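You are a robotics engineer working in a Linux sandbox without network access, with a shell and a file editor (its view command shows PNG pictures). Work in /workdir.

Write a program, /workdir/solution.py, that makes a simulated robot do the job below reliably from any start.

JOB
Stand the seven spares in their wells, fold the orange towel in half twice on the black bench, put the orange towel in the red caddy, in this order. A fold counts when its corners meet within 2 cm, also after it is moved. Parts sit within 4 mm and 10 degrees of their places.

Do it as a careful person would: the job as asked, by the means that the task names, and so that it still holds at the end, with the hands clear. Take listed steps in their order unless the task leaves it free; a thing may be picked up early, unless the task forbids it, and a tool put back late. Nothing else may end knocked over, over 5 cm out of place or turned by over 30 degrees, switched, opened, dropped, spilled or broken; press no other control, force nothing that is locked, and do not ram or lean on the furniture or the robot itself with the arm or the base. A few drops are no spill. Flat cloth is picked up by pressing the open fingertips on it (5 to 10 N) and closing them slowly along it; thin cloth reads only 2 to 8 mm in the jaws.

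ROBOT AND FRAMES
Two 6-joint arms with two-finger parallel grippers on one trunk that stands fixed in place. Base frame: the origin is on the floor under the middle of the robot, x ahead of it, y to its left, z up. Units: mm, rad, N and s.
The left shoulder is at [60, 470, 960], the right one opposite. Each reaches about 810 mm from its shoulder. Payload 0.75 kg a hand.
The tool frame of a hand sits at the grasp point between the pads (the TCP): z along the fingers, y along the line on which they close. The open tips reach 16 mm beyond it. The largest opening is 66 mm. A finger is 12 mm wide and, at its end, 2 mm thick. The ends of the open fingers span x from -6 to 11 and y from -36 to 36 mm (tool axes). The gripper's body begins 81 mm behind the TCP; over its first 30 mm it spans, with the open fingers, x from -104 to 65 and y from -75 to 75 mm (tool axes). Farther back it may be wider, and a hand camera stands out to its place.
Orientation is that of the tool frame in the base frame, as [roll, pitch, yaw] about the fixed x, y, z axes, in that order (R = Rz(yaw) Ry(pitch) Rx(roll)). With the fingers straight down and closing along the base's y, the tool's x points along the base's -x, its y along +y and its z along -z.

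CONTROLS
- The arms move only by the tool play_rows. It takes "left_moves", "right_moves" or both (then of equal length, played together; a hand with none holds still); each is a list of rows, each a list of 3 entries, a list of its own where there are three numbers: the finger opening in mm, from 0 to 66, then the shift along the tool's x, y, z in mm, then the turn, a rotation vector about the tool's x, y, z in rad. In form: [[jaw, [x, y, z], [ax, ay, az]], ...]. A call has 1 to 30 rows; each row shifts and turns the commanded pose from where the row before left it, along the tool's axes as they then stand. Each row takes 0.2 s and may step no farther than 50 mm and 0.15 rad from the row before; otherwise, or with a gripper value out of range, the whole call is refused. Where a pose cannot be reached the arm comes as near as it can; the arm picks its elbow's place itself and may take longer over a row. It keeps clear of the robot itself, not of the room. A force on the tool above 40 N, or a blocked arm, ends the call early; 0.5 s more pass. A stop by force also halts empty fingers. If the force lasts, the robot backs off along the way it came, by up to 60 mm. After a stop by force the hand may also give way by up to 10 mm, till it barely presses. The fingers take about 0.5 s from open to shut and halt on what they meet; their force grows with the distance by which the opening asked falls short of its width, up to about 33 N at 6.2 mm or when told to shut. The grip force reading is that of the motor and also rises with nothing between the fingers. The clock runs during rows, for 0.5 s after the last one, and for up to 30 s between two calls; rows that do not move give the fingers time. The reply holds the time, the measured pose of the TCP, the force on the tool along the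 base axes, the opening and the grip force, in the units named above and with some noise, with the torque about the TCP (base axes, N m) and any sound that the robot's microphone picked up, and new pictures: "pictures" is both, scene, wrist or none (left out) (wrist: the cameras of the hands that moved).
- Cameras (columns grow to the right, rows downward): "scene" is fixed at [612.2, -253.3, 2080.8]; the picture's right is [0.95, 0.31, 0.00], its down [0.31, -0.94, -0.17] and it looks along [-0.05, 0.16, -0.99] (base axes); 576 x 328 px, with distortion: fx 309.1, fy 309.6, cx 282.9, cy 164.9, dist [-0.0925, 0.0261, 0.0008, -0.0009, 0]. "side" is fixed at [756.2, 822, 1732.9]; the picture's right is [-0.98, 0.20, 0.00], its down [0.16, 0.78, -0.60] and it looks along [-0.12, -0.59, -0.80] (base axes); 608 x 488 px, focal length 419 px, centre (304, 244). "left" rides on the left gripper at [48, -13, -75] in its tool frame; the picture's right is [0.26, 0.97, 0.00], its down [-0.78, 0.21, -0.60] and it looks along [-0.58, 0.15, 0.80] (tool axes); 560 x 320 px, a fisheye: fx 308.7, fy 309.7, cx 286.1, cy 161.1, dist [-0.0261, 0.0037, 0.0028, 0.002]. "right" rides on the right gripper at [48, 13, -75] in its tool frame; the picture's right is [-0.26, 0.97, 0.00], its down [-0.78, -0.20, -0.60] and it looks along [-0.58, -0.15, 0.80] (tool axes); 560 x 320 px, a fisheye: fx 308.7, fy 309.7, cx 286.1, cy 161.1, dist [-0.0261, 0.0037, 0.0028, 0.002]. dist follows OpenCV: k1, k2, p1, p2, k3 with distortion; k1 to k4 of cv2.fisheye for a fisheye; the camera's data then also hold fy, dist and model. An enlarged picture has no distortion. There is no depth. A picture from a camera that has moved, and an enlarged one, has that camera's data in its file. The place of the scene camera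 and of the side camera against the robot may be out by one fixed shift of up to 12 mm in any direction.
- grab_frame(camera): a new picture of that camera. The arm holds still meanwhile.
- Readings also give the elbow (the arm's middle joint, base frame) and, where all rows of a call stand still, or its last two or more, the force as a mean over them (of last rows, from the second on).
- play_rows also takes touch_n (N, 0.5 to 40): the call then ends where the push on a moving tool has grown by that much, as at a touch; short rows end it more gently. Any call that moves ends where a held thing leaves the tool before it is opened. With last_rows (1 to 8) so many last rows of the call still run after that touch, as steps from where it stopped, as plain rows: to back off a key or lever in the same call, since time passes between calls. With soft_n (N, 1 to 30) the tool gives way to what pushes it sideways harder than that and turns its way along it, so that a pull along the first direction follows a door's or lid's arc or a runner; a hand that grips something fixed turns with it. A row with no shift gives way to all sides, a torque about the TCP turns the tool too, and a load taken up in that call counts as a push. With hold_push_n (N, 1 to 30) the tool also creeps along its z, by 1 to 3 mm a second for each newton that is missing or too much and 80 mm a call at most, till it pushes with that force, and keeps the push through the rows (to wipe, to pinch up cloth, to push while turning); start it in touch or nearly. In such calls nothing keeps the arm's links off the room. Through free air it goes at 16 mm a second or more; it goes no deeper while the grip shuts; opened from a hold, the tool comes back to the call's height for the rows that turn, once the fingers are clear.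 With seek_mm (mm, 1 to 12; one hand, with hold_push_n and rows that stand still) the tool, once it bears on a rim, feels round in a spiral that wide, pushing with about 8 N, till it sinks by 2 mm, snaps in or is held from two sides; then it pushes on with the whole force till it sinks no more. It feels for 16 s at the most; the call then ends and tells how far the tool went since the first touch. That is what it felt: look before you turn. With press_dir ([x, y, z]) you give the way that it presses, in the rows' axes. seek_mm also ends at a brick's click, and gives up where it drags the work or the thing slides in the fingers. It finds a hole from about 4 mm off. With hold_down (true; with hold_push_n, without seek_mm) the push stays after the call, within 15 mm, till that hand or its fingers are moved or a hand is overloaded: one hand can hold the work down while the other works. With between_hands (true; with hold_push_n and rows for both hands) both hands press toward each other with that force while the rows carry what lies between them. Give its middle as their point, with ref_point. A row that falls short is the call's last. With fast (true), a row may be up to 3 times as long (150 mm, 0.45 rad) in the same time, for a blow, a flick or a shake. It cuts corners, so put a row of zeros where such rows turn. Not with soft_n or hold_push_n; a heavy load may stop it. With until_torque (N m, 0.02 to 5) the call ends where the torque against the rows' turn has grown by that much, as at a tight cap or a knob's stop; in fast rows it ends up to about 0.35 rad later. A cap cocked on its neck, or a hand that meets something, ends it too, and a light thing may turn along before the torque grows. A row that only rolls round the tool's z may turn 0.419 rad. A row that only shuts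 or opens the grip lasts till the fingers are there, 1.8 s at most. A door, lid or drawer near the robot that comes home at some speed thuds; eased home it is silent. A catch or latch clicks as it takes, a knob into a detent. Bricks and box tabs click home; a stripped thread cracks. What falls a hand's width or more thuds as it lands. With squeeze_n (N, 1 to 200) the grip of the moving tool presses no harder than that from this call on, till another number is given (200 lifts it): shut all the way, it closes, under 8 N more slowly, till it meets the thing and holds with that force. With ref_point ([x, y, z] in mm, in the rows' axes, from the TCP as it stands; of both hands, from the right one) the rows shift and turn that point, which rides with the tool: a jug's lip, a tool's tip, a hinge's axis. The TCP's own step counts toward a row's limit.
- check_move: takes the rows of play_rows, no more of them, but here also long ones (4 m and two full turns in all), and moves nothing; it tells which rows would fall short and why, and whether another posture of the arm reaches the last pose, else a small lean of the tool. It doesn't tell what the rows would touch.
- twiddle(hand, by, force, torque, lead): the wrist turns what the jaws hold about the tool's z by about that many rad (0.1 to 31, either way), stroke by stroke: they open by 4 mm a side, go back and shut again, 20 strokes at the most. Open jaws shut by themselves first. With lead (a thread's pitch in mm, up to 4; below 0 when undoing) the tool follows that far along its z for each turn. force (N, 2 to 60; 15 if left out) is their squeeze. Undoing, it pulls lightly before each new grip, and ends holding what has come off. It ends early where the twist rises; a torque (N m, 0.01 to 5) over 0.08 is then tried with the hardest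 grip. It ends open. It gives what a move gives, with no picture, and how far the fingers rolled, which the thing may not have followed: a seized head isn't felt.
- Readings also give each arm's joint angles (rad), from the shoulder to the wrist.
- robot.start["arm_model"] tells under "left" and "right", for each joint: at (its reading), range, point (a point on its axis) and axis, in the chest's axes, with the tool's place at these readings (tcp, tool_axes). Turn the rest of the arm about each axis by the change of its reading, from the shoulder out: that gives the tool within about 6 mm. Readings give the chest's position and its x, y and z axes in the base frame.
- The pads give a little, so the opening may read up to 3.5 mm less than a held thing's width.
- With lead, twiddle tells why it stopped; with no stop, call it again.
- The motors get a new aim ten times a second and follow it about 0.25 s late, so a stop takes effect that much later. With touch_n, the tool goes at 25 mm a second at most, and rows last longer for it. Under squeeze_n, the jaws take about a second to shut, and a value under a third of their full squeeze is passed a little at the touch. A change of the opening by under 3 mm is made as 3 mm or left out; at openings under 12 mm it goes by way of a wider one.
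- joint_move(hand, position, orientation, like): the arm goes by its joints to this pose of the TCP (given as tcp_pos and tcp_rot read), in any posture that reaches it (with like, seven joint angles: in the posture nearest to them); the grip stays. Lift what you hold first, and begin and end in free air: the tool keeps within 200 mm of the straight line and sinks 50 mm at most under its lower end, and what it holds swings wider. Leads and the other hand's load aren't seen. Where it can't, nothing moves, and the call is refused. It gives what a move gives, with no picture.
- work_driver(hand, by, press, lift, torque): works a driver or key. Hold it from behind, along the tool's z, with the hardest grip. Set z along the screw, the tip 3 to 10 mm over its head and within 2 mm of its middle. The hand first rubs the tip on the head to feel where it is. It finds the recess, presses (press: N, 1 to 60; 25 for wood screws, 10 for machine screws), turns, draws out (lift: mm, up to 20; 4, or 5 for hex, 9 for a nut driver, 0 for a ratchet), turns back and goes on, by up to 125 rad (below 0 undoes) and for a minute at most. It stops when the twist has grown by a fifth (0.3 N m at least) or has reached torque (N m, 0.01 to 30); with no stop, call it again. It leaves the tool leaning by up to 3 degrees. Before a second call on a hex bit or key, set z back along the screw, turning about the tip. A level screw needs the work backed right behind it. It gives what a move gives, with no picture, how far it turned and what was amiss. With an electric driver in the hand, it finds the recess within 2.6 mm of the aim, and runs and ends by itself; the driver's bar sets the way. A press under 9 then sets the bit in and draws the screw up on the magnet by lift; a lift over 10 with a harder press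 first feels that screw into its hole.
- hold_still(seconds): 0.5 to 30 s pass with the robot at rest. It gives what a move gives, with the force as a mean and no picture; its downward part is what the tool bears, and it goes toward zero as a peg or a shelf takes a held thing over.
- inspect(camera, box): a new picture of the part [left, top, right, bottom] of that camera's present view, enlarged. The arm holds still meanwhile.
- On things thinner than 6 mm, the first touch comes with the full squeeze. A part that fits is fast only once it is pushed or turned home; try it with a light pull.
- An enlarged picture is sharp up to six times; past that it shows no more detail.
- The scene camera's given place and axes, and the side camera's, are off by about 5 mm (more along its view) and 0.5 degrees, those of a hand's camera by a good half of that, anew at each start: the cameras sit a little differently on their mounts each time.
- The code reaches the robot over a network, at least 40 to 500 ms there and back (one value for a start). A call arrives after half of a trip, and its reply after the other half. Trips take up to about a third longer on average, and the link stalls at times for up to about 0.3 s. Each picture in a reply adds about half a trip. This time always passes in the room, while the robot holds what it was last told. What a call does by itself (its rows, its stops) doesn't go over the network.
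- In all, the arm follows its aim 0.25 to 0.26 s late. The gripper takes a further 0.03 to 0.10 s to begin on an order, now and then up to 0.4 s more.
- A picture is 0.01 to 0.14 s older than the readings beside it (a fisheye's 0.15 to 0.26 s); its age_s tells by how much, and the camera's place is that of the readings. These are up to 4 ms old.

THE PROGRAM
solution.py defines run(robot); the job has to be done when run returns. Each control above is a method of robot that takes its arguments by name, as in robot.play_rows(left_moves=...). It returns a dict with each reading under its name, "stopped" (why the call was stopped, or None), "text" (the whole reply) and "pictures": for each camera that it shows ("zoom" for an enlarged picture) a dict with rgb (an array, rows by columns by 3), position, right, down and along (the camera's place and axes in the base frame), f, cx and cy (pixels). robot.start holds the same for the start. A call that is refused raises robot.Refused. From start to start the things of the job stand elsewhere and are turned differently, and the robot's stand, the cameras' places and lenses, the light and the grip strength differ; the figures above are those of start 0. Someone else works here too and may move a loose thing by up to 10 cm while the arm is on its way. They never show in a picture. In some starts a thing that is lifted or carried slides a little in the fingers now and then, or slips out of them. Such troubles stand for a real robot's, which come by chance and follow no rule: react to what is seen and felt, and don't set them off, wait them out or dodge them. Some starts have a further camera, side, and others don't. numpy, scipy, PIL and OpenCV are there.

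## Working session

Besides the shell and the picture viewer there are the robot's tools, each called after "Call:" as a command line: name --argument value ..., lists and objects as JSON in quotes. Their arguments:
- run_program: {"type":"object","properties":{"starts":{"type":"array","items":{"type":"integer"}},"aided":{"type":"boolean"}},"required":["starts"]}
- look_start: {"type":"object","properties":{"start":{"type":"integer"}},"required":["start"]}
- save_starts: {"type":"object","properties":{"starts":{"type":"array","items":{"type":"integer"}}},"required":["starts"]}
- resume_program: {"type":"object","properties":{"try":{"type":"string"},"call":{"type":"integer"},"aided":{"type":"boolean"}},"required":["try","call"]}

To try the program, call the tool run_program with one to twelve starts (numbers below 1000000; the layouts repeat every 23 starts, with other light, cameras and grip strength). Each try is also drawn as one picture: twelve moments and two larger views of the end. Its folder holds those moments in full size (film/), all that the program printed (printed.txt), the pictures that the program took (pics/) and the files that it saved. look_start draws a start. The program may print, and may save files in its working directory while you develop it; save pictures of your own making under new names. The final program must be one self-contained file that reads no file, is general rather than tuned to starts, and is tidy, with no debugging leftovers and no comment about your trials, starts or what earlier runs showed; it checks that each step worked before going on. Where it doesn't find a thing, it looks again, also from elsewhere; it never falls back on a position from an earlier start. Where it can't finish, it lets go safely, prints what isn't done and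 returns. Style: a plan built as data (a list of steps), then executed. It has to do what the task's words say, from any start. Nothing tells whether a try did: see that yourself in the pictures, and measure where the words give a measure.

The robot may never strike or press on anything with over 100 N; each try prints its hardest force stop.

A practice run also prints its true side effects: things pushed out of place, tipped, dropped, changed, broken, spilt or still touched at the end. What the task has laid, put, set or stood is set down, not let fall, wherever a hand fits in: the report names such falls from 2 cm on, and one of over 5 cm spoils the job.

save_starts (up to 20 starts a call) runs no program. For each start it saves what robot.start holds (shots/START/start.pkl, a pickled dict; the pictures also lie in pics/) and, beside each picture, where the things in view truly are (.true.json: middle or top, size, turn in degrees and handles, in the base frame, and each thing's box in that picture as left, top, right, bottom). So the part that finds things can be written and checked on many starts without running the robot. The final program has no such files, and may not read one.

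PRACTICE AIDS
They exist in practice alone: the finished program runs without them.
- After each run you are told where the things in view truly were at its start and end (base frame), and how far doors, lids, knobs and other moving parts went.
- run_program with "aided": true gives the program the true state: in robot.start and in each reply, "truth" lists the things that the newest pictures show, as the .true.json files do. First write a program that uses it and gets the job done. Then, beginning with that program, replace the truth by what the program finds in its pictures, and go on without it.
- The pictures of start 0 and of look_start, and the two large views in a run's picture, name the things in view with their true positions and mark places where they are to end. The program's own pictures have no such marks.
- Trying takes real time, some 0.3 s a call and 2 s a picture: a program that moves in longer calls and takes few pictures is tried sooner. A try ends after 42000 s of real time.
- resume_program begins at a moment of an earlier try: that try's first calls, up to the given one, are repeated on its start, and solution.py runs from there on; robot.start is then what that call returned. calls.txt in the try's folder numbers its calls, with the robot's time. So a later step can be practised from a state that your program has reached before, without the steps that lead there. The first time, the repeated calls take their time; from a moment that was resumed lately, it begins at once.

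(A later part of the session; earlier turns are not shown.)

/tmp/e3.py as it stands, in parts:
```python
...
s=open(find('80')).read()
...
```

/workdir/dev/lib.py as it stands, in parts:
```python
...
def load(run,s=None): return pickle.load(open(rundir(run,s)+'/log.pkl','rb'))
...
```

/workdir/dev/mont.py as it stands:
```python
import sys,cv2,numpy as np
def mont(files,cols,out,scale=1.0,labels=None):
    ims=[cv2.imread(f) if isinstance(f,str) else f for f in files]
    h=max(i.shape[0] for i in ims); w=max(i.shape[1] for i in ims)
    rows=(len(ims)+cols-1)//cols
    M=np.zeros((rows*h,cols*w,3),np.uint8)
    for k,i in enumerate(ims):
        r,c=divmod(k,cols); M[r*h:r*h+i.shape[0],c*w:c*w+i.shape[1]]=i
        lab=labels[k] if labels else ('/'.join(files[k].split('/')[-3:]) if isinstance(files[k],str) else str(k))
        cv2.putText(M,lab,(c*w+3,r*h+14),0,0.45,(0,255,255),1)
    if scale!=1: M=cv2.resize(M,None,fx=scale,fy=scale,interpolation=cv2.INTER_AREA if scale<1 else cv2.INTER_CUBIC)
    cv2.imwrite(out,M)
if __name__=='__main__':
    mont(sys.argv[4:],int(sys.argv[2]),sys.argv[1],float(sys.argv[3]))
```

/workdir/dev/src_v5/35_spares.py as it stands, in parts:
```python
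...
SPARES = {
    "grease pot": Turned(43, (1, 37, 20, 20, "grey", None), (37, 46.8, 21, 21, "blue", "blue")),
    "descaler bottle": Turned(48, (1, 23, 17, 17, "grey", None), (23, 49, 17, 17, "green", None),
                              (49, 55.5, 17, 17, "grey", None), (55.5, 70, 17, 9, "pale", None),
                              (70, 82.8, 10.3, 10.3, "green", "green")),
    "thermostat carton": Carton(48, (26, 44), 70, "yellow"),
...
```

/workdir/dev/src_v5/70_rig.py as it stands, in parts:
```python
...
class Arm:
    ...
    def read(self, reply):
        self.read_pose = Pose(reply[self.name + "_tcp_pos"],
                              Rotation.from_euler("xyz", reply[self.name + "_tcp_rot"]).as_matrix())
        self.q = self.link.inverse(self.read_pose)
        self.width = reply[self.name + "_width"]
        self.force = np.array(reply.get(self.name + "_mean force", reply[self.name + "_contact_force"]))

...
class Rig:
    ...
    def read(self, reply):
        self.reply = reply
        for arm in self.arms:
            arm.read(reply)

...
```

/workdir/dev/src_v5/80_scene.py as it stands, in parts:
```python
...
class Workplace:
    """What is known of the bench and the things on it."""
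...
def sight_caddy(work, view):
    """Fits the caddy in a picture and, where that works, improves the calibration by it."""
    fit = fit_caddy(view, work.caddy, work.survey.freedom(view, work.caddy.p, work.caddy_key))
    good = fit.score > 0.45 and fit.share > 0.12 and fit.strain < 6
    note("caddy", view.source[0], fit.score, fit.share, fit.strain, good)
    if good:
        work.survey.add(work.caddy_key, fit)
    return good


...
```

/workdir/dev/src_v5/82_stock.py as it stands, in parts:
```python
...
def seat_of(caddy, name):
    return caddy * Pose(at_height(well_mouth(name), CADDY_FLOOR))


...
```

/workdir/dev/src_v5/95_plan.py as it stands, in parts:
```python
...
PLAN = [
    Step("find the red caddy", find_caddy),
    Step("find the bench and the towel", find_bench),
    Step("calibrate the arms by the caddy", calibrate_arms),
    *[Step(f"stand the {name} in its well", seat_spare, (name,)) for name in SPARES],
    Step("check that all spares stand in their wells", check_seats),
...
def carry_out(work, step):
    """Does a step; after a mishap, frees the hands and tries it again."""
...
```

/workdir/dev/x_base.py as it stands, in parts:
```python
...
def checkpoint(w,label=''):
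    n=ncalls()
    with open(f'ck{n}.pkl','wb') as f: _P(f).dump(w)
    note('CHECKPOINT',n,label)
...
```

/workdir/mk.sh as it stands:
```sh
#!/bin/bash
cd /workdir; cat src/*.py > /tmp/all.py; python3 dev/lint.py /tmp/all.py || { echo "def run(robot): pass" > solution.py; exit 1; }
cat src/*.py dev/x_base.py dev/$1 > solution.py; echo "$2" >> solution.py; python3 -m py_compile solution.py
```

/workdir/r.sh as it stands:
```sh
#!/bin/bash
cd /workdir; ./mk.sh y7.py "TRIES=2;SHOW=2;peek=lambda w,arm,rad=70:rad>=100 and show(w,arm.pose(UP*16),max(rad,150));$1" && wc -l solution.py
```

```bash
cd /workdir && cat dev/x_base.py; echo ------; cat dev/y7.py; echo ------; for f in f.sh g.sh m.sh n.sh v.sh; do echo "## $f"; cat $f; done; echo; cat dev/fin.py | head -60; wc -l dev/x?.py dev/y?.py dev/h?.py
```

```text
import pickle, time, os
LOG=[]
class Rec:
    def __init__(s,robot):
        s.r=robot; s.start=robot.start; s.last=robot.start; s.Refused=robot.Refused
        LOG.append(('start',{},s.strip(robot.start)))
    def strip(s,d):
        o=dict(d); o['pictures']={c:{k:(cv2.imencode('.png',v[...,::-1])[1] if k=='rgb' else v) for k,v in p.items()} for c,p in (d.get('pictures') or {}).items()}
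        return o
    def __getattr__(s,n):
        f=getattr(s.r,n)
        def g(**k):
            t=time.time(); d=f(**k); o=s.strip(d); o['wall']=time.time()-t; LOG.append((n,k,o))
            if 'left_tcp_pos' in d: s.last=d
            return d
        return g
def save(): pickle.dump(LOG,open('log.pkl','wb'))
def tag(**k): LOG[-1][2].update(k)
def rpose(d,h): return Pose(d[h+'_tcp_pos'],Rotation.from_euler('xyz',d[h+'_tcp_rot']).as_matrix())
def xtool(yaw,tilt=0,side=0):
    return about_z(yaw)@turn([side,0,0])@turn([0,-tilt,0])@np.diag([-1.,1,-1])
def xrows(a,b,jaw,step=40,astep=0.12):
    w=turn_of(a.R.T@b.R)
    n=int(max(1,np.ceil(length(b.p-a.p)/step),np.ceil(length(w)/astep)))
    out=[];R=a.R
    for i in range(n):
        out.append([float(jaw),(R.T@(b.p-a.p)/n).tolist(),(w/n).tolist()]); R=R@turn(w/n)
    return out
class X:
    def __init__(s,r,h): s.r=r; s.h=h; s.c=rpose(r.last,h); s.jaw=66
    def go(s,T,still=2,step=40,**k):
        rows=xrows(s.c,T,s.jaw,step)+[[s.jaw,[0,0,0],[0,0,0]]]*still
        while len(rows)>30: s.r.play_rows(**{s.h+'_moves':rows[:30]}); rows=rows[30:]
        d=s.r.play_rows(**{s.h+'_moves':rows},**k); s.c=T; tag(cmd=(s.h,T.p,T.R)); return d
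    def jm(s,T):
        d=s.r.joint_move(hand=s.h,position=T.p.tolist(),orientation=Rotation.from_matrix(T.R).as_euler('xyz').tolist()); s.c=T; tag(cmd=(s.h,T.p,T.R)); return d
def xzoom(r,cam,view,P,rad):
    px=view.pixels(np.array(P,float)); h=rad*view.focal[0]/length(np.array(P)-view.pose.p)
    b=[px[0]-h,px[1]-h,px[0]+h,px[1]+h]
    b=[int(round(np.clip(v,0,m))) for v,m in zip(b,list(view.size)*2)]
    try: return r.inspect(camera=cam,box=b)
    except r.Refused as e: print('refused',b,e)
def truths(d): return {t['name']+('T' if 'top' in t else ''):t for t in d.get('truth',[])}
import warnings; warnings.filterwarnings("ignore",message="Gimbal")
def fmt(a):
    if isinstance(a,Pose): return fmt(a.p)+fmt(np.degrees(Rotation.from_matrix(a.R).as_euler('xyz')))
    if isinstance(a,(float,np.floating)): return '%.2f'%a
    if isinstance(a,np.ndarray): return np.array2string(a,precision=1,suppress_small=True,max_line_width=200).replace('\n','')
    if isinstance(a,(list,tuple)): return '('+' '.join(fmt(x) for x in a)+')'
    return str(a)
def note(*a):
    n=sum(1 for x in LOG if x[0] not in('start','check_move'))
    NOTES.append('[%d] '%n+' '.join(fmt(x) for x in a))
NOTES=[]
def save():
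    pickle.dump(LOG,open('log.pkl','wb')); open('notes.txt','w').write('\n'.join(NOTES)+'\n')
TN={'grease pot':'grease pot','descaler bottle':'small descaler bottle','thermostat carton':'yellow thermostat carton','drain valve':'drain valve','anode rod':'anode rod','sealant stick':'sealant stick','lamp carton':'blue lamp carton'}
def tspare(T,n):
    t=T[TN[n]]; return Pose(t['centre'][:2]+[t['foot_top_z'][0]],about_z(np.radians(t['yaw']+90)))
_wp=Rig.with_pose
def _wp2(self,view,arm):
    v=_wp(self,view,arm); tag(vpose=(v.pose.p,v.pose.R),arm=arm and arm.name,tool=arm and (arm.pose.p,arm.pose.R),width=arm and arm.width,bench=self.survey.bench if 'bench' in self.survey.blocks else None); return v
Rig.with_pose=_wp2
import types,io
class _P(pickle.Pickler):
    def persistent_id(s,o):
        if isinstance(o,Rec): return 'ROBOT'
        if isinstance(o,(type,types.FunctionType)) and globals().get(o.__name__) is o: return o.__name__
def ncalls(): return BASE[0]+sum(1 for x in LOG if x[0] not in('start','check_move'))
BASE=[0]
def checkpoint(w,label=''):
    n=ncalls()
    with open(f'ck{n}.pkl','wb') as f: _P(f).dump(w)
    note('CHECKPOINT',n,label)
def restore(r,run,n):
    class U(pickle.Unpickler):
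        def persistent_load(s,i): return r if i=='ROBOT' else globals()[i]
    w=U(open(f'/workdir/runs/{run}/ck{n}.pkl','rb')).load(); BASE[0]=n
    for k,v in vars(Workplace(types.SimpleNamespace(start=start_of(run)))).items(): vars(w).setdefault(k,v)
    return w
def start_of(run):
    d=dict(pickle.load(open('/workdir/shots/0/start.pkl','rb'))); return d
def note(*a): NOTES.append('[%d] '%ncalls()+' '.join(fmt(x) for x in a))
def show(w,p,rad=100):
    if globals().get('SHOW') and 'side' in w.rig.lenses: xzoom(w.rig.robot,'side',w.rig.lenses['side'],p,rad); tag(what='show')
_ft=find_towel
def find_towel(w):
    v=_ft(w); globals().get('SHOW')==2 and tag(what='show'); t=truths(LOG[-1][2]).get('orange towel')
    if t and (t['lies_open']<.94 or len(w.seated)==7):
        c=np.array(t['own_corners']); note('TRUE',(c-[0,0,w.bench]).astype(int).tolist(),t['lies_open'],'gaps',[round(length((c[i]-c[j])[:2])) for i,j in((0,1),(2,3),(1,2),(0,3),(0,2),(1,3))])
    return v
def peek(w,arm,rad=70):
    if globals().get('SHOW'):
        show(w,arm.pose(UP*16),rad); tr(w,arm); w.rig.look(arm); tag(what='show')
def tr(w,arm=None):
    t=truths(LOG[-1][2]).get('orange towel')
    if t and arm: note('true in tool',arm.pose.inverse()(t['own_corners']).round().astype(int).tolist(),arm.width)
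    elif t:
        c=np.array(t['own_corners']); note('true',(c-[0,0,w.bench]).astype(int).tolist(),t['lies_open'],'gaps',[round(length((c[i]-c[j])[:2])) for i,j in((0,1),(2,3),(1,2),(0,3),(0,2),(1,3))])
def variant(*V):
    f='/workdir/dev/counter'; i=int(open(f).read()); open(f,'w').write(str(i+1)); globals().update(V[i%len(V)]); note('VARIANT',V[i%len(V)])
def by_clock(table):
    """pick the run dir whose checkpoint matches the resumed state"""
    def f(robot):
        import glob
        for d in sorted(glob.glob('/workdir/runs/%s_*'%table[0])):
            for l in open(d+'/notes.txt').read().split('STEP ')[table[1]:table[1]+1]:
                m=re.search(r'CHECKPOINT (\d+)',l)
                if m and d.endswith('start%d'%table[2][int(open('/workdir/dev/counter').read())%len(table[2])]):
                    i=int(open('/workdir/dev/counter').read()); open('/workdir/dev/counter','w').write(str(i+1))
                    note('RESUMED',d,m[1]); return os.path.basename(d),int(m[1]),table[1]
    return f

_ss=sight_spare
def sight_spare(work,arm,name,reach):
    pose=work.spares[name]; best=_ss(work,arm,name,reach)
    tag(what="sight", name=name, fit=best and (best.pose.p, best.pose.R))
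    note("sight", name, best and (best.likeness, best.share, work.spares[name].minus(pose) * [1, 1, 1, 57, 57, 57]))
    return best
def match(*cands):
    """cands: (run dir, call, plan index); picks the one whose checkpoint has the resumed state's readings"""
    def f(robot):
        def miss(c):
            w=restore(Rec(robot),c[0],c[1]); LOG.pop(); return abs(w.rig.reply['clock']-robot.start['clock'])
        c=min(cands,key=miss); print('RESUMED',c,round(miss(c))); return c
    return f
------
import traceback
def run(robot):
    r=Rec(robot)
    try:
        first=0
        if globals().get("VARIANTS"): variant(*VARIANTS)
        if globals().get('RESUME'):
            run_,n,first=RESUME(robot) if callable(RESUME) else RESUME; w=restore(r,run_,n)
        else: w=Workplace(r)
        for step in PLAN[first:globals().get('UPTO',99)]:
            t=time.time(); c=time.process_time(); note('STEP',step.what)
            try: carry_out(w,step)
            except Unfinished as e: note('UNFINISHED',e); print('UNFINISHED',step.what,e); break
            rough=w.roughness; w.roughness=None; checkpoint(w,'%.0fs'%(time.time()-t)); w.roughness=rough
    except Exception: note(traceback.format_exc()); print(traceback.format_exc()[-90:])
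    finally: save()

_he=halve_ends
def halve_ends(work,ends,lay):
    _he(work,ends,lay); rough=work.roughness; work.roughness=None; work.halved_ends+=1; checkpoint(work); work.halved_ends-=1; work.roughness=rough
------
## f.sh
#!/bin/bash
cd /workdir; for d in $(ls -d runs/* | tail -$1); do grep -E "${2:-VARI|end |pinched|TRUE|MISHAP}" $d/notes.txt | grep -v "0.97 gaps" | sed 's/  */ /g' | cut -c1-110; done; cd dev; python3 - $1 <<'EOG'
from lib import *
ims=[]
for d in sorted(glob.glob('/workdir/runs/*'))[-int(sys.argv[1]):]:
    o=[o for _,_,o in pickle.load(open(d+'/log.pkl','rb')) if o.get('what')=='show'][-1]; ims.append(cv2.resize(lview(o).rgb[...,::-1],(400,228),interpolation=cv2.INTER_AREA))
mont(ims,3,'/workdir/view/a.png')
EOG
## g.sh
#!/bin/bash
# towel notes of the last N runs
for d in $(ls -d /workdir/runs/* | tail -${1:-1}); do echo "== ${d##*/}"; sed -n '/STEP fold the towel in half along/,$p' $d/notes.txt | grep -E "${2:-TRUE|stagger|dragged|MISHAP|UNFIN|reach|Error}" | cut -d' ' -f2- | uniq | cut -c1-120; done
## m.sh
#!/bin/bash
# m.sh N pattern : notes of the last N runs
for d in $(ls -d /workdir/runs/* | tail -$1); do echo "== $(basename $d)"; sed 's/  */ /g' $d/notes.txt | grep -E "${2:-.}" | cut -c1-${3:-150}; done
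## n.sh
#!/bin/bash
d=$(ls -d /workdir/runs/${1:-}* | tail -1); echo $d; sed 's/  */ /g' $d/notes.txt | cut -c1-${2:-170}; tail -3 $d/printed.txt | cut -c1-200
rm -f /workdir/view/a.png; b=$(basename $d); cd /workdir/dev; python3 show.py ${b%%_*} ${b##*start}
## v.sh
#!/bin/bash
cd /workdir; d=$(ls -d runs/* | sort | tail -1); n=$(basename $d | cut -d_ -f1); s=${d##*start}
python3 dev/sh3.py $n:$s:${2:-0}:999 show ${3:-320}; grep -E "${1:-.}" $d/notes.txt | cut -c1-180

"""fin.py run [step] : plan views of the towel at the end"""
from lib import *
ims=[];lab=[]
for s in starts(int(sys.argv[1])):
    L=load(sys.argv[1],s); O=[o for n,nm,k,o in numbered(L) if o.get('what')=='towel']
    o=O[-1]; v=lview(o); c=np.array(o['corners']); m=c.mean(0)+UP*16; t=otruth(o).get('orange towel')
    T=truths(L); p=Plan(Pose(m,tcaddy(T).R),(125,90),0.65); im=np.ascontiguousarray(p.of(v,v.rgb.astype(np.float32)).astype(np.uint8)[...,::-1])
    for q,col in zip(t['own_corners'],((255,0,0),(0,0,0),(0,255,0),(255,0,255))):
        ray=np.array(q)+(o['bench'] or 0)*0-v.pose.p
    ims.append(im); lab.append(str(s))
mont(ims,4,'/workdir/view/a.png',labels=lab)
   25 dev/x1.py
   35 dev/x2.py
   23 dev/x3.py
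   15 dev/x4.py
   25 dev/x5.py
   15 dev/x6.py
   22 dev/x7.py
   10 dev/x8.py
   24 dev/x9.py
   16 dev/y1.py
   14 dev/y2.py
   40 dev/y3.py
   24 dev/y4.py
   17 dev/y5.py
   53 dev/y6.py
   20 dev/y7.py
   13 dev/h1.py
   22 dev/h2.py
   24 dev/h3.py
   12 dev/h4.py
   10 dev/h5.py
   26 dev/h6.py
   13 dev/h7.py
  498 total
```

```bash
cd /workdir && python3 - <<'E'
import json,glob,os
rows=[]
for d in sorted(glob.glob('shots/*'),key=lambda s:int(s.split('/')[1])):
    f=glob.glob(d+'/**/*scene*.true.json',recursive=True)
    if not f: continue
    j=json.load(open(f[0]))
    rows.append((int(d.split('/')[1]),j))
print(len(rows)); 
j=rows[0][1]; print(str(j)[:600])
E
```

```text
180
{'time_s': 0.0, 'things': [{'name': 'grease pot', 'centre': [616.0, 390.0, 761.0], 'size': [42.0, 42.0, 48.0], 'yaw': 169.0, 'tilt': 0, 'foot_top_z': [737.0, 785.0], 'box': [321, 80, 332, 92]}, {'name': 'small descaler bottle', 'centre': [665.0, 169.0, 779.0], 'size': [34.0, 34.0, 84.0], 'yaw': -12.0, 'tilt': 0, 'foot_top_z': [737.0, 821.0], 'box': [319, 127, 327, 138]}, {'name': 'yellow thermostat carton', 'centre': [484.0, 342.0, 772.0], 'size': [44.0, 26.0, 70.0], 'yaw': 51.0, 'tilt': 0, 'foot_top_z': [737.0, 807.0], 'box': [291, 79, 302, 94]}, {'name': 'drain valve', 'centre': [375.0, 391.
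```

```bash
cd /workdir && python3 - <<'E'
import json,glob,os,collections
by=collections.defaultdict(list)
for d in sorted(glob.glob('shots/*'),key=lambda s:int(s.split('/')[1])):
    f=glob.glob(d+'/**/*scene*.true.json',recursive=True)
    if not f: continue
    j=json.load(open(f[0])); s=int(d.split('/')[1])
    b=[t for t in j['things'] if t['name']=='black bench'][0]
    by[s%23].append('%d:%d'%(s,b['yaw']+90)+('(%d,%d)'%tuple(b['top'][:2]) if abs(b['yaw']+90)>15 else ''))
for k in sorted(by): print(k,' '.join(by[k]))
E
cat dev/y3.py dev/y6.py | cut -c1-220
```

```text
0 0:-2 23:-2 115:-2 1012:-2 1035:-2 1058:-2 1081:-2
1 1:5 24:5 116:5 277:5 1013:5 1036:5 1059:5 1082:5
2 2:-1 25:-1 117:-1 1014:-1 1037:-1 1060:-1 1083:-1
3 3:-2 26:-2 118:-2 1015:-2 1038:-2 1061:-2 1084:-2
4 4:1 27:1 119:1 257:1 1016:1 1039:1 1062:1 1085:1
5 5:-4 28:-4 1017:-4 1040:-4 1063:-4 1086:-4
6 6:-4 29:-4 259:-4 1018:-4 1041:-4 1064:-4 1087:-4
7 7:-2 30:-2 1019:-2 1042:-2 1065:-2 1088:-2
8 8:6 31:6 100:6 1020:6 1043:6 1066:6 1089:6
9 9:2 32:2 101:2 1021:2 1044:2 1067:2 1090:2
10 10:6 33:6 102:6 1022:6 1045:6 1068:6 1091:6
11 11:2 34:2 103:2 1000:2 1023:2 1046:2 1069:2 1092:2
12 12:-6 35:-6 104:-6 1001:-6 1024:-6 1047:-6 1070:-6 1093:-6
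13 13:5 36:5 105:5 1002:5 1025:5 1048:5 1071:5 1094:5
14 14:7 37:7 106:7 267:7 1003:7 1026:7 1049:7 1072:7 1095:7
15 15:4 38:4 107:4 1004:4 1027:4 1050:4 1073:4 1096:4
16 16:-4 39:-4 108:-4 1005:-4 1028:-4 1051:-4 1074:-4 1097:-4
17 17:1 109:1 1006:1 1029:1 1052:1 1075:1 1098:1
18 18:-4 110:-4 271:-4 1007:-4 1030:-4 1053:-4 1076:-4 1099:-4
19 19:-5 111:-5 272:-5 1008:-5 1031:-5 1054:-5 1077:-5
20 20:-2 112:-2 296:43(533,503) 1009:-2 1032:-2 1055:-2 1078:-2
21 21:-48(518,-836) 44:-48(370,-971) 67:-3 90:-3 113:-3 136:-48(370,-971) 159:-48(370,-971) 182:-3 251:-3 274:-48(370,-971) 1010:-3 1033:-3 1056:-48(370,-971) 1079:87(325,953) 1102:-3 1125:-3 1148:-48(370,-971) 1171:-3
22 22:1 114:1 275:1 1011:1 1034:1 1057:1 1080:1
import traceback
def tc(w):
    w.rig.look(); return np.array(truths(LOG[-1][2])['orange towel']['own_corners'])
def run(robot):
    r=Rec(robot)
    try:
        run_,n,first=RESUME(robot) if callable(RESUME) else RESUME; w=restore(r,run_,n); rig=w.rig; left,right=w.arms
        find_towel(w); towel=w.towel; c0=tc(w); off={}; rnd=np.random.default_rng(n)
        idx={left:[3,2],right:[0,1]}; signs={left:-1,right:1}
        for arm in idx: off[arm]=sight_end(w,arm,towel.corners[idx[arm]],signs[arm]*towel.along,CLOTH).mean(0)-at_height(c0[idx[arm]].mean(0),0)
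        for i,(J,F,mode) in enumerate(TESTS):
            goals={}
            for arm in idx:
                inward=signs[arm]*towel.along; hold=at_height(c0[idx[arm]].mean(0),0)+off[arm]+inward*(24+rnd.uniform(-4,4))+towel.across*rnd.uniform(-4,4)
                goals[arm]=first_in_reach(arm,([tips_at(hold+CLOTH*UP,inward,0,p),tips_at(hold+170*UP,inward,0,p)] for p in np.arange(0,1,.05)))[0]; arm.jaw=J
            if i==0: rig.follow({arm: arm.swing_to(arm.raised(goal, 150)) for arm, goal in goals.items()})
            rig.lines({arm: [goal.shifted(UP * 18)] for arm, goal in goals.items()}, rest=2)
            rig.settle({arm: goal.shifted(UP * 18) for arm, goal in goals.items()}, 1.5, 2)
            rig.lines({arm: [arm.goal.shifted(-UP * 16)] for arm in goals}, 40.0, touching=True)
            rig.play({arm: [None] * 8 for arm in goals}, hold_push_n=F, squeeze_n=200)
            e0={a:(goals[a].inverse()*a.pose).minus(Pose()) for a in goals}; k=len(LOG)
            if mode=='steps': jaws=[*np.arange(J,0,-4),0,0,0]; rig.play({arm: [None] * len(jaws) for arm in goals}, jaws, hold_push_n=F)
            elif mode=='quick': rig.play({arm: [None] * 4 for arm in goals}, [0]*4, hold_push_n=F)
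            else: rig.play({arm: [None] * 4 for arm in goals}, [0]*4, hold_push_n=F,squeeze_n=mode)
            k=len(LOG)-k-1; rig.grip(list(goals), 0.0,squeeze_n=200)
            e1={a:(goals[a].inverse()*a.pose).minus(Pose()) for a in goals}; down={a:a.pose for a in goals}
            rig.lines({arm: [arm.pose.shifted(UP * 12)] for arm in goals}, 50.0)
            c1=tc(w)
            for a in goals:
                d=(c1-c0)[idx[a]]@towel.across; rel=(c1[idx[a]]+off[a]-a.pose(TIP*UP))@towel.across
                rig.look(a); tag(what='pinch',rel=rel)
                note('RES',J,F,mode,a.name,'stops',k,'w',a.width,'moved',d,'asym %.1f'%rel.sum(),'roll %.1f %.1f'%(e0[a][3]*57,e1[a][3]*57),'y %.1f %.1f'%(e0[a][1],e1[a][1]))
            rig.lines({a:[down[a]] for a in goals},40.,touching=True)
            rig.play({arm: [None] * 4 for arm in goals}, hold_push_n=6)
            rig.play({arm: [None] * 10 for arm in goals}, list(np.linspace(4,J+14,10)), hold_push_n=6)
            rig.lines({arm: [arm.pose.shifted(UP * 40)] for arm in goals}, 50.0)
            c0=tc(w); note('widths',length(c0[0]-c0[1]),length(c0[2]-c0[3]))
    except Exception: note(traceback.format_exc()); print(traceback.format_exc()[-600:])
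    finally: save()
TESTS=[(36,7,'steps'),(36,12,'steps'),(24,7,'steps'),(24,12,'steps'),(36,10,'quick'),(24,10,'quick'),(36,10,25),(24,10,25),(18,10,25),(36,7,'steps')]
import traceback
def snap(w,rad=260):
    show(w,w.towel.middle+40*UP,rad); tr(w)
def expC(w,arm):
    rig=w.rig; t=w.towel; across,along=t.across,t.along
    far=t.corners[[1,2]].mean(0); near=t.corners[[0,3]].mean(0)
    if MODE=='along':
        hold=far-INSET*across; P=lambda p,a: tips_at(p,across,0,a)
    else:
        hold=far-INSET*across; P=lambda p,a: tips_at(p,along,-a,0)
    pinch(w,{arm:P(hold+CLOTH*UP,0)}); snap(w)
    for back,h,a in ROUTE:
        rig.lines({arm:[P(far-back*across+h*UP,a)]},70.,touching=True); snap(w)
    rig.grip([arm],30.); rig.lines({arm:[arm.goal.shifted(-25*across+15*UP),arm.goal.shifted(-25*across+120*UP)]}); snap(w)
    find_towel(w); tag(what='show')
def tc(w):
    """true corners in the program's frame, in the outline's order"""
    w.rig.look(); c=np.array(truths(LOG[-1][2])['orange towel']['own_corners']); c[:,2]=w.bench
    if not hasattr(w,'g'): w.g=w.towel.corners.mean(0)-c.mean(0)
    return c+w.g
def expF(w,arm):
    rig=w.rig; t=w.towel; across,along=t.across,t.along; tc(w)
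    for ij,inward,route in (([3,2],-along,R1),([0,1],along,R2)):
        c=tc(w)[ij]; ac=unit(c[1]-c[0]); inw=np.cross(UP,ac)*np.sign(inward@along)
        hold=sight_end(w,arm,c,inw,CLOTH).mean(0)+PINCH_FROM_END*inw; sign=np.sign(inward@along)
        pinch(w,{arm:tips_at(hold+CLOTH*UP,inw)})
        for ahead,inn,h,roll in route:
            rig.lines({arm:[rolled(arm,hold+ahead*across+inn*inward+h*UP,inward,sign*roll)]},70.,touching=True); snap(w,300)
        rig.grip([arm],20.); rig.lines({arm:[rolled(arm,hold+(ahead+25)*across+inn*inward+25*UP,inward,sign*roll),rolled(arm,hold+ahead*across+inn*inward+150*UP,inward,0)]})
        rig.park(arm); rig.zoom(t.corners+60*across,margin=80); tag(what='show'); tr(w)
def expS(w,arm):
    for sign,side,inset,out,ahead in STROKES:
        t=w.towel; o=sign*t.along; c=t.spots[np.argmax(t.spots@(o+side*t.across))]
        slide_cloth(w,{arm:(c-22*o-side*inset*t.across+2*CLOTH*UP,out*o+ahead*t.across)})
        find_towel(w)
    w.roughness=None; checkpoint(w); fold_across(w); stagger(w); w.roughness=None; checkpoint(w)
def expT(w,arm):
    t=w.towel; rig=w.rig; along,across=t.along,t.across
    near,far=sight_end(w,arm,t.corners[[3,2]],-along,2*CLOTH)
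    g=near+scoop(w,arm,near,far,-along,length(far-near)-FROM_FOLD)
    for out,ahead,h,roll in ROUTE:
        rig.lines({arm:[rolled(arm,g+out*along+ahead*across+h*UP,across,-roll)]},70.,touching=True); snap(w,300)
    rig.grip([arm],30.)
    rig.lines({arm:[rolled(arm,g+(out+50)*along+ahead*across+h*UP,across,-r) for h,r in((25,.6),(130,.2))]},70.)
    find_towel(w); w.roughness=None; checkpoint(w); globals().update(peek=lambda *a:0); fold_across(w); stagger(w); w.roughness=None; checkpoint(w)
def run(robot):
    r=Rec(robot)
    try:
        if globals().get("VARIANTS"): variant(*VARIANTS)
        w=restore(r,*(RESUME(robot) if callable(RESUME) else RESUME)[:2]); find_towel(w)
        globals()[EXP](w,w.arms[0])
    except Exception: note(traceback.format_exc()); print(traceback.format_exc()[-300:])
    finally: save()
```

```bash
cd /workdir && grep -n "seated" src/*.py | cut -c1-170; sed -n '/^def obstacles/,/^$/p;/^def rack_arm/,/^$/p;/^def rise/,/^$/p;/^def clearance/,/^$/p;/^def hand_boxes/,/^$/p' src/*.py; grep -n "FINGER_SECTIONS =" -A3 src/*.py; grep -n "^STAND" src/*.py; ls runs | grep -E "^1(19|2[0-3])" ; tail -5 runs/125_start322/calls.txt; cat dev/lib.py | head -50 | cut -c1-200; cat dev/final.py; cat dev/sh3.py
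```

```text
src/80_scene.py:11:        self.spares, self.seated = {}, set()
src/80_scene.py:50:            if fit.score > 0.45 - 0.02 * len(work.seated):
src/82_stock.py:126:    work.spares.update({name: seat_of(work.caddy, name) for name in work.seated})
src/82_stock.py:127:    expected = {name: SPARES[name].middle(pose) for name, pose in work.spares.items() if name not in work.seated}
src/86_handling.py:244:    for other in work.seated - {name}:
src/86_handling.py:253:        work.seated.add(name)
src/86_handling.py:256:        work.seated.discard(name)
src/86_handling.py:285:        if name in work.seated:
src/86_handling.py:294:        queue = [other for other in sorted(apart, key=apart.get) if apart[other] < 150 and other not in work.seated]
src/86_handling.py:314:        raise Mishap(f"the {' and the '.join(amiss)} had to be seated again")
def hand_boxes(jaw):
    """The fingers, the gripper's body, its camera and the wrist, as least and greatest corners in the tool's axes."""
    boxes = [((-104, -75, -115), (65, 75, -81)), ((25, -35, -90), (66, 35, -62)), ((-70, -70, -270), (70, 70, -115))]
    sections = np.column_stack([np.interp(np.arange(0, 8.1, 0.5), np.arange(9), column) for column in FINGER_SECTIONS.T])
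    for near, far in zip(sections, sections[1:]):
        _, low, high, thick = (near + far) / 2
        for y in (jaw / 2, -jaw / 2 - thick):
            boxes.append(((low, y, far[0]), (high, y + thick, near[0])))
    return np.array(boxes, float)

def obstacles(work, but=None):
    """Points on the caddy and on the spares."""
    rack = [(x, y, RACK_TOP) for x in np.arange(-165, 166, 7.5) for y in np.arange(RACK_EDGE, CADDY_HALF[1], 7.5)]
    corners = np.column_stack([CORNER_SIGNS * CADDY_HALF, np.full(4, CADDY_RIM)])
    rim = [line_edge(corners[i - 1], corners[i], 6)[0] for i in range(4)]
    things = [pose(SPARES[name].spots[0]) for name, pose in work.spares.items() if name != but]
    return np.concatenate([work.caddy(np.concatenate([rack, *rim]))] + things)

def clearance(work, arm, tool, boxes, points):
    """How far a hand at this pose stays from the points, the bench, the towel's wrinkles and the robot's stand."""
    corners = tool(box_corners(boxes))
    stand = np.max((corners - arm.link.shoulder) * [1, np.sign(arm.link.shoulder[1]), 1] - STAND, axis=1)
    near = np.all((points > corners.min(axis=0) - 25) & (points < corners.max(axis=0) + 25), axis=1)
    height = corners[:, 2].min() - work.bench
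    if height < 30 and work.towel.depth(corners[corners[:, 2] < work.bench + height + 5]).max() > -10:
        height = max(height - 10, min(height - 5, -2))
    return min(box_gap(boxes, tool.inverse()(points[near])), stand.min(), height + 3)

def rack_arm(work):
    return min(work.arms, key=lambda arm: arm.radius(work.caddy.p))

def rise(work, arm):
    """Lifts a hand clear of everything on the bench."""
    if arm.pose.p[2] < work.bench + OVER_ALL - 10:
        work.rig.line(arm, arm.raised(arm.pose, work.bench + OVER_ALL - arm.pose.p[2]), 100.0)

src/40_fingers.py:3:FINGER_SECTIONS = np.array([  # z, least x, greatest x, thickness; tool axes
src/40_fingers.py-4-    [16.5, -5, 5, 2], [2, -6, 10, 6], [-13, -8, 14.5, 11], [-28, -10, 18.5, 17],
src/40_fingers.py-5-    [-43, -12, 23, 23], [-49, -13, 29, 24], [-57, -14, 31, 24], [-66, -15, 28, 24], [-81, -17, 28, 24]])
src/40_fingers.py-6-
src/84_hops.py:5:STAND = np.array([130.0, 145.0, -122.0])  # the front, side and top of the robot's stand, from a shoulder
119_start1056
119_start1148
119_start136
119_start159
119_start274
119_start44
120_start159
121_start159
122_start159
123_start159
577 973.0 s play_rows
578 973.3 s grab_frame
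579 973.8 s inspect
580 975.6 s play_rows
581 976.8 s play_rows
import glob,pickle,json,sys,os
sys.path.insert(0,'/workdir/dev')
for _f in sorted(glob.glob('/workdir/src/*.py')): exec(compile(open(_f).read(),_f,'exec'))
from mont import mont
np.set_printoptions(precision=2,suppress=True,linewidth=170)
def dec(p):
    p=dict(p)
    if p['rgb'].ndim<3: p['rgb']=cv2.imdecode(p['rgb'],1)[...,::-1]
    return p
def rundir(run,s=None): return glob.glob(f'/workdir/runs/{int(run):03d}_'+('*' if s is None else f'start{s}'))[0]
def load(run,s=None): return pickle.load(open(rundir(run,s)+'/log.pkl','rb'))
def wr(n,rgb): cv2.imwrite('/workdir/view/'+n,np.ascontiguousarray(rgb[...,::-1]) if rgb.ndim==3 else rgb)
def rpose(d,h): return Pose(d[h+'_tcp_pos'],Rotation.from_euler('xyz',d[h+'_tcp_rot']).as_matrix())
def truths(L):
    T={}
    for n,k,o in L[:6]:
        for t in o.get('truth',[]): T.setdefault(t['name']+('T' if 'top' in t else ''),t)
    return T
def tcaddy(T):
    c=T['red caddyT']; return Pose(c['top'],about_z(np.radians(c['yaw']+90)))*Pose([0,36,-4])
def draw(v,P,col=(0,255,0),im=None,sc=1):
    if im is None: im=cv2.resize(v.rgb[...,::-1],None,fx=sc,fy=sc,interpolation=cv2.INTER_CUBIC)
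    for p in v.pixels(P):
        q=np.round((p+.5)*sc-.5).astype(int)
        if 0<=q[0]<im.shape[1] and 0<=q[1]<im.shape[0]: im[q[1]:q[1]+1+(sc<2),q[0]:q[0]+1+(sc<2)]=col
    return im
def note(*a): print(*a)
TN={'grease pot':'grease pot','descaler bottle':'small descaler bottle','thermostat carton':'yellow thermostat carton','drain valve':'drain valve','anode rod':'anode rod','sealant stick':'sealant stic
def tspare(T,n):
    t=T[TN[n]]; return Pose(t['centre'][:2]+[t['foot_top_z'][0]],about_z(np.radians(t['yaw']+90)))
def lview(o):
    v=View(dec(list(o['pictures'].values())[0])); v.pose=Pose(*o['vpose']); v.source=(o['arm'] or 'scene',None,None)
    if o['arm']: v.hidden=finger_shade(v,Pose(*o['tool']).inverse()*v.pose,o['width'],2.5)
    return v
def shot(s):
    T={}
    for c in('scene','side','left','right'):
        f=f'/workdir/shots/{s}/pics/000_{c}.true.json'
        if os.path.exists(f):
            for t in json.load(open(f))['things']: T.setdefault(t['name']+('T' if 'top' in t else ''),t)
    return pickle.load(open(f'/workdir/shots/{s}/start.pkl','rb')),T
D26=[23,25,26,28,30,31,33,35,36,38]
def otruth(o): return {t['name']+('T' if 'top' in t else ''):t for t in o.get('truth',[])}
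def gauge(L):
    """true frame -> program's frame, by the caddy"""
    C=[o for n,k,o in L if 'caddy' in o][0]['caddy']; T=truths(L); t=tcaddy(T); return Pose(C[0]-t.p)
def starts(run): return sorted(int(d.split('start')[-1]) for d in glob.glob(f'/workdir/runs/{int(run):03d}_*'))
def numbered(L):
    n=-1
    for nm,k,o in L:
import ast,glob,re,sys
s=''.join(open(f).read() for f in sorted(glob.glob('/workdir/src/*.py')))
L=s.split('\n'); drop=set()
def dbg(v):
    if isinstance(v,ast.IfExp): v=v.body
    return isinstance(v,ast.Call) and getattr(v.func,'id','') in('note','tag','show','peek')
for n in ast.walk(ast.parse(s)):
    if isinstance(n,ast.Expr) and dbg(n.value): drop|=set(range(n.lineno-1,n.end_lineno))
    if isinstance(n,ast.If) and not n.orelse and all(isinstance(b,ast.Expr) and dbg(b.value) for b in n.body): drop|=set(range(n.lineno-1,n.end_lineno))
out='\n'.join(l for i,l in enumerate(L) if i not in drop).rstrip()+'\n'
assert not re.search(r'\b(note|tag|show|peek)\(',out)
open('/workdir/solution.py','w').write(out); print(len(out.split('\n')),'lines')
"""sh3.py run:start:a:b ... [cams]  : 'show' pictures of several runs"""
from lib import *
ims=[];lab=[]
args=[a for a in sys.argv[1:] if ':' in a]; opt=[a for a in sys.argv[1:] if ':' not in a]
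W=int(opt[1]) if opt[1:] else 400
for a in args:
    run,s,lo,hi=a.split(':'); L=load(run,s)
    for n,nm,k,o in numbered(L):
        if int(lo)<=n<=int(hi) and o['pictures'] and nm!='start' and (o.get('what')=='show' if not opt or opt[0]=='show' else k.get('camera') in opt[0]):
            im=dec(list(o['pictures'].values())[0])['rgb'][...,::-1]; f=min(W/im.shape[1],W*.7/im.shape[0]); ims.append(cv2.resize(im,None,fx=f,fy=f,interpolation=cv2.INTER_AREA)); lab.append(f"{run}/{s} {n} {k.get('camera')}")
print(len(ims)); mont(ims[:30],1600//W,'/workdir/view/a.png',labels=lab)
```

```bash
cd /workdir && python3 - <<'E'
s=open('dev/y7.py').read()
s=s.replace("""        else: w=Workplace(r)
""","""        else:
            w=Workplace(r)
            if globals().get('FRESH'):
                w.seated=set(SPARES)
                for step in PLAN[:3]: carry_out(w,step)
                w.spares={name: seat_of(w.caddy, name) for name in SPARES}; first=FRESH
                rough=w.roughness; w.roughness=None; checkpoint(w,'fresh'); w.roughness=rough
        if globals().get('EXP'): globals()[EXP](w); return
""")
s+='''
_note=note
def note(*a):
    if a[0]=='MISHAP':
        import sys; a=(*a,[f.name+':%d'%f.lineno for f in traceback.extract_tb(sys.exc_info()[2])][1:])
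    _note(*a)
def ck(w,label=''):
    rough=w.roughness; w.roughness=None; checkpoint(w,label); w.roughness=rough
'''
open('dev/y7.py','w').write(s)
E
./r.sh "FRESH=11"; tail -2 runs/125_start319/calls.txt; tail -2 runs/125_start320/calls.txt
```

```text
2957 solution.py
582 1022.5 s inspect
583 1023.9 s play_rows
391 795.6 s inspect
392 797.3 s play_rows
```

Call:
resume_program --try "125_start322" --call 581 --aided true

```text
start 322: the program ran to its end; ended at 977 s after 0 calls; force stops 0; side effects: none; picture: runs/126_start322/film.png
truly, at the start (base frame, mm): grease pot middle [616.0, 389.0, 769.0], turned 169.0 degrees; small descaler bottle middle [665.0, 169.0, 787.0], turned -12.0 degrees; yellow thermostat carton middle [484.0, 342.0, 780.0], turned 51.0 degrees; drain valve middle [375.0, 391.0, 773.0], turned 23.0 degrees; anode rod middle [540.0, 325.0, 793.0], turned -77.0 degrees; sealant stick middle [389.0, 493.0, 781.0], turned 89.0 degrees; blue lamp carton middle [492.0, 274.0, 772.0], turned 52.0 degrees; orange towel middle [505.0, 7.0, 749.0], its own corners [[385.0, -198.0, 748.0], [638.0, -187.0, 750.0], [619.0, 211.0, 748.0], [375.0, 200.0, 748.0]], 97% lying open; black bench top [664.0, -25.0, 745.0], turned -92.0 degrees; red caddy top [513.0, -415.0, 749.0], turned -92.0 degrees; red caddy middle [515.0, -379.0, 760.0], turned -92.0 degrees
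truly, at the end (base frame, mm): grease pot middle [659.0, -273.0, 773.0], turned 125.0 degrees; small descaler bottle middle [604.0, -272.0, 791.0], turned -80.0 degrees; yellow thermostat carton middle [558.0, -270.0, 784.0], turned -92.0 degrees; drain valve middle [510.0, -267.0, 777.0], turned -86.0 degrees; anode rod middle [466.0, -267.0, 797.0], turned -137.0 degrees; sealant stick middle [422.0, -263.0, 785.0], turned -20.0 degrees; blue lamp carton middle [378.0, -263.0, 776.0], turned -1.0 degrees; orange towel middle [500.0, 6.0, 750.0], its own corners [[409.0, -197.0, 748.0], [621.0, -186.0, 750.0], [600.0, 210.0, 748.0], [384.0, 199.0, 748.0]], 90% lying open; black bench top [664.0, -25.0, 745.0], turned -92.0 degrees; red caddy top [513.0, -415.0, 749.0], turned -92.0 degrees
me].pose
                                          ~~~~~~~~~~~^^^^^^^^^^
KeyError: 'left'
```

```bash
cd /workdir && python3 - <<'E'
s=open('dev/y7.py').read()
s=s.replace("""            w=Workplace(r)
""","""            if 'left' not in r.start['pictures']:
                r.start=dict(r.start); r.start['pictures']={}
                for c in ('scene','left','right','side'):
                    try: r.start['pictures'].update(r.grab_frame(camera=c)['pictures'])
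                    except r.Refused: print('no',c)
            w=Workplace(r)
""")
open('dev/y7.py','w').write(s)
E
./r.sh "FRESH=11"
```

```text
2962 solution.py
```

Call:
resume_program --try "125_start322" --call 581 --aided true

```text
start 322: the program ran to its end; ended at 1070 s after 54 calls; force stops 0; side effects: none; picture: runs/127_start322/film.png
truly, at the start (base frame, mm): grease pot middle [616.0, 389.0, 769.0], turned 169.0 degrees; small descaler bottle middle [665.0, 169.0, 787.0], turned -12.0 degrees; yellow thermostat carton middle [484.0, 342.0, 780.0], turned 51.0 degrees; drain valve middle [375.0, 391.0, 773.0], turned 23.0 degrees; anode rod middle [540.0, 325.0, 793.0], turned -77.0 degrees; sealant stick middle [389.0, 493.0, 781.0], turned 89.0 degrees; blue lamp carton middle [492.0, 274.0, 772.0], turned 52.0 degrees; orange towel middle [505.0, 7.0, 749.0], its own corners [[385.0, -198.0, 748.0], [638.0, -187.0, 750.0], [619.0, 211.0, 748.0], [375.0, 200.0, 748.0]], 97% lying open; black bench top [664.0, -25.0, 745.0], turned -92.0 degrees; red caddy top [513.0, -415.0, 749.0], turned -92.0 degrees; red caddy middle [515.0, -379.0, 760.0], turned -92.0 degrees
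truly, at the end (base frame, mm): grease pot middle [659.0, -273.0, 773.0], turned 125.0 degrees; small descaler bottle middle [604.0, -272.0, 791.0], turned -80.0 degrees; yellow thermostat carton middle [558.0, -270.0, 784.0], turned -92.0 degrees; drain valve middle [510.0, -267.0, 777.0], turned -86.0 degrees; anode rod middle [466.0, -267.0, 797.0], turned -137.0 degrees; sealant stick middle [422.0, -263.0, 785.0], turned -20.0 degrees; blue lamp carton middle [378.0, -263.0, 776.0], turned -1.0 degrees; orange towel middle [500.0, 6.0, 750.0], its own corners [[409.0, -197.0, 748.0], [621.0, -186.0, 750.0], [600.0, 210.0, 748.0], [384.0, 199.0, 748.0]], 90% lying open; black bench top [664.0, -25.0, 745.0], turned -92.0 degrees; red caddy top [513.0, -415.0, 749.0], turned -92.0 degrees; red caddy middle [515.0, -379.0, 760.0], turned -92.0 degrees
While trying to calibrate the arms by the caddy: the right hand's camera can't make out the caddy
While trying to calibrate the arms by the caddy: the right hand's camera can't make out the caddy
e Unfinished(f"it went wrong {TRIES} times")
<run_path>.Unfinished: it went wrong 2 times
```

```bash
cd /workdir && ./m.sh 1 "." 220 | grep -v "caddy" | tail -22; ./r.sh "FRESH=14"
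```

```text
== 127_start322
[9] towel [ 399.1 -193.4 639.8 -184.2 615.7 216. 384.4 202.1] 398.28 [240.9 231.8] 644.00
[9] TRUE ((409 -197 11) (621 -186 13) (600 210 11) (384 199 11)) 0.90 gaps (212 216 397 397 450 452)
[54] Traceback (most recent call last):
 File "solution.py", line 2939, in run
 for step in PLAN[:3]: carry_out(w,step)
 ~~~~~~~~~^^^^^^^^
 File "solution.py", line 2779, in carry_out
 raise Unfinished(f"it went wrong {TRIES} times")
<run_path>.Unfinished: it went wrong 2 times
2962 solution.py
```

Call:
resume_program --try "125_start319" --call 583 --aided true

```text
start 319: the program ran to its end; ended at 1113 s after 53 calls; force stops 0; side effects: none; picture: runs/128_start319/film.png
truly, at the start (base frame, mm): grease pot middle [174.0, 768.0, 771.0], turned 134.0 degrees; small descaler bottle middle [496.0, 524.0, 768.0], turned -125.0 degrees; yellow thermostat carton middle [438.0, 799.0, 782.0], turned 130.0 degrees; drain valve middle [264.0, 616.0, 762.0], turned -61.0 degrees; anode rod middle [121.0, 651.0, 795.0], turned -59.0 degrees; sealant stick middle [-4.0, 658.0, 783.0], turned -68.0 degrees; blue lamp carton middle [363.0, 843.0, 774.0], turned 133.0 degrees; orange towel middle [403.0, 452.0, 751.0], its own corners [[461.0, 223.0, 750.0], [633.0, 408.0, 752.0], [341.0, 678.0, 750.0], [175.0, 499.0, 750.0]], 97% lying open; black bench top [533.0, 503.0, 747.0], turned -47.0 degrees; red caddy top [704.0, 121.0, 751.0], turned -47.0 degrees; red caddy middle [680.0, 147.0, 762.0], turned -47.0 degrees
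truly, at the end (base frame, mm): grease pot middle [706.0, 323.0, 775.0], turned 11.0 degrees; small descaler bottle middle [664.0, 287.0, 793.0], turned 63.0 degrees; yellow thermostat carton middle [629.0, 254.0, 786.0], turned 132.0 degrees; drain valve middle [594.0, 224.0, 779.0], turned -154.0 degrees; anode rod middle [561.0, 195.0, 799.0], turned -136.0 degrees; sealant stick middle [529.0, 166.0, 787.0], turned -162.0 degrees; blue lamp carton middle [495.0, 137.0, 778.0], turned 134.0 degrees; orange towel middle [374.0, 515.0, 760.0], its own corners [[391.0, 403.0, 750.0], [400.0, 412.0, 750.0], [396.0, 411.0, 769.0], [399.0, 403.0, 764.0]], 26% lying open; black bench top [533.0, 503.0, 747.0], turned -47.0 degrees; red caddy top [699.0, 121.0, 751.0], turned -48.0 degrees
While trying to calibrate the arms by the caddy: the left hand's camera can't make out the caddy
While trying to calibrate the arms by the caddy: the left hand's camera can't make out the caddy
e Unfinished(f"it went wrong {TRIES} times")
<run_path>.Unfinished: it went wrong 2 times
```

```bash
cd /workdir && ./m.sh 1 "." 220 | grep -v "\] caddy" | tail -14
```

```text
== 128_start319
[9] towel [399.6 412.9 496. 496.7 362.1 643.1 261.3 556.7] 198.93 [127.6 132.6] 620.00
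[9] TRUE ((391 403 3) (400 412 3) (396 411 22) (399 403 17)) 0.26 gaps (13 9 4 8 9 9)
[30] MISHAP calibrate the arms by the caddy the left hand's camera can't make out the caddy (calibrate_arms:1615 calibrate:1609)
[53] MISHAP calibrate the arms by the caddy the left hand's camera can't make out the caddy (calibrate_arms:1615 calibrate:1609)
[53] Traceback (most recent call last):
 File "solution.py", line 2939, in run
 for step in PLAN[:3]: carry_out(w,step)
 ~~~~~~~~~^^^^^^^^
 File "solution.py", line 2779, in carry_out
 raise Unfinished(f"it went wrong {TRIES} times")
<run_path>.Unfinished: it went wrong 2 times
```

```bash
cd /workdir && ./m.sh 2 "\] caddy" 220 | awk 'NR<12 || (NR>42 && NR<54)'
```

```text
== 127_start322
[12] caddy right 0.39 0.95 0.77 False
[14] caddy right 0.40 0.59 0.93 False
[16] caddy right 0.40 0.57 0.96 False
[18] caddy right 0.40 0.55 0.93 False
[20] caddy right 0.41 0.52 0.93 False
[22] caddy right 0.40 0.50 0.93 False
[24] caddy right 0.44 0.48 0.91 False
[26] caddy right 0.46 0.45 0.91 True
[28] caddy right 0.43 0.99 0.80 False
[30] caddy right 0.43 1.00 0.82 False
[12] caddy left 0.47 0.66 1.08 True
[14] caddy left 0.34 0.90 1.23 False
[16] caddy left 0.35 0.90 1.28 False
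[18] caddy left 0.34 0.89 1.28 False
[20] caddy left 0.35 0.89 1.28 False
[22] caddy left 0.35 0.88 1.26 False
[24] caddy left 0.35 0.86 1.29 False
[26] caddy left 0.36 0.84 1.24 False
[28] caddy left 0.39 0.84 1.28 False
[30] caddy left 0.39 0.83 1.24 False
[30] caddy left 0.47 0.66 1.08 True
```

```bash
cd /workdir && sed -i 's/good = fit.score > 0.45 and fit.share/good = fit.score > 0.45 - 0.02 * len(work.seated) and fit.share/' src/80_scene.py && grep -n "sight_caddy" src/*.py && ./r.sh "FRESH=11"
```

```text
src/80_scene.py:90:def sight_caddy(work, view):
src/80_scene.py:145:        good += sight_caddy(work, views[-1])
src/80_scene.py:146:    if sum(sight_caddy(work, work.survey.withdraw(view)) for view in views) < 4:
2962 solution.py
```

Call:
resume_program --try "125_start322" --call 581 --aided true

```text
start 322: the program ran to its end; ended at 1076 s after 43 calls; force stops 0; side effects: none; picture: runs/129_start322/film.png
truly, at the start (base frame, mm): grease pot middle [616.0, 389.0, 769.0], turned 169.0 degrees; small descaler bottle middle [665.0, 169.0, 787.0], turned -12.0 degrees; yellow thermostat carton middle [484.0, 342.0, 780.0], turned 51.0 degrees; drain valve middle [375.0, 391.0, 773.0], turned 23.0 degrees; anode rod middle [540.0, 325.0, 793.0], turned -77.0 degrees; sealant stick middle [389.0, 493.0, 781.0], turned 89.0 degrees; blue lamp carton middle [492.0, 274.0, 772.0], turned 52.0 degrees; orange towel middle [505.0, 7.0, 749.0], its own corners [[385.0, -198.0, 748.0], [638.0, -187.0, 750.0], [619.0, 211.0, 748.0], [375.0, 200.0, 748.0]], 97% lying open; black bench top [664.0, -25.0, 745.0], turned -92.0 degrees; red caddy top [513.0, -415.0, 749.0], turned -92.0 degrees; red caddy middle [515.0, -379.0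, 760.0], turned -92.0 degrees
truly, at the end (base frame, mm): grease pot middle [659.0, -273.0, 773.0], turned 125.0 degrees; small descaler bottle middle [604.0, -272.0, 791.0], turned -80.0 degrees; yellow thermostat carton middle [558.0, -270.0, 784.0], turned -92.0 degrees; drain valve middle [510.0, -267.0, 777.0], turned -86.0 degrees; anode rod middle [466.0, -267.0, 797.0], turned -137.0 degrees; sealant stick middle [422.0, -263.0, 785.0], turned -20.0 degrees; blue lamp carton middle [378.0, -263.0, 776.0], turned -1.0 degrees; orange towel middle [500.0, 6.0, 750.0], its own corners [[409.0, -197.0, 748.0], [621.0, -186.0, 750.0], [600.0, 210.0, 748.0], [384.0, 199.0, 748.0]], 90% lying open; black bench top [664.0, -25.0, 745.0], turned -92.0 degrees; red caddy top [513.0, -415.0, 749.0], turned -92.0 degrees
While trying to fold the towel in half along its length: the towel is out of the right arm's reach
While trying to fold the towel in half along its length: the towel is out of the right arm's reach
UNFINISHED fold the towel in half along its length it went wrong 2 times
```

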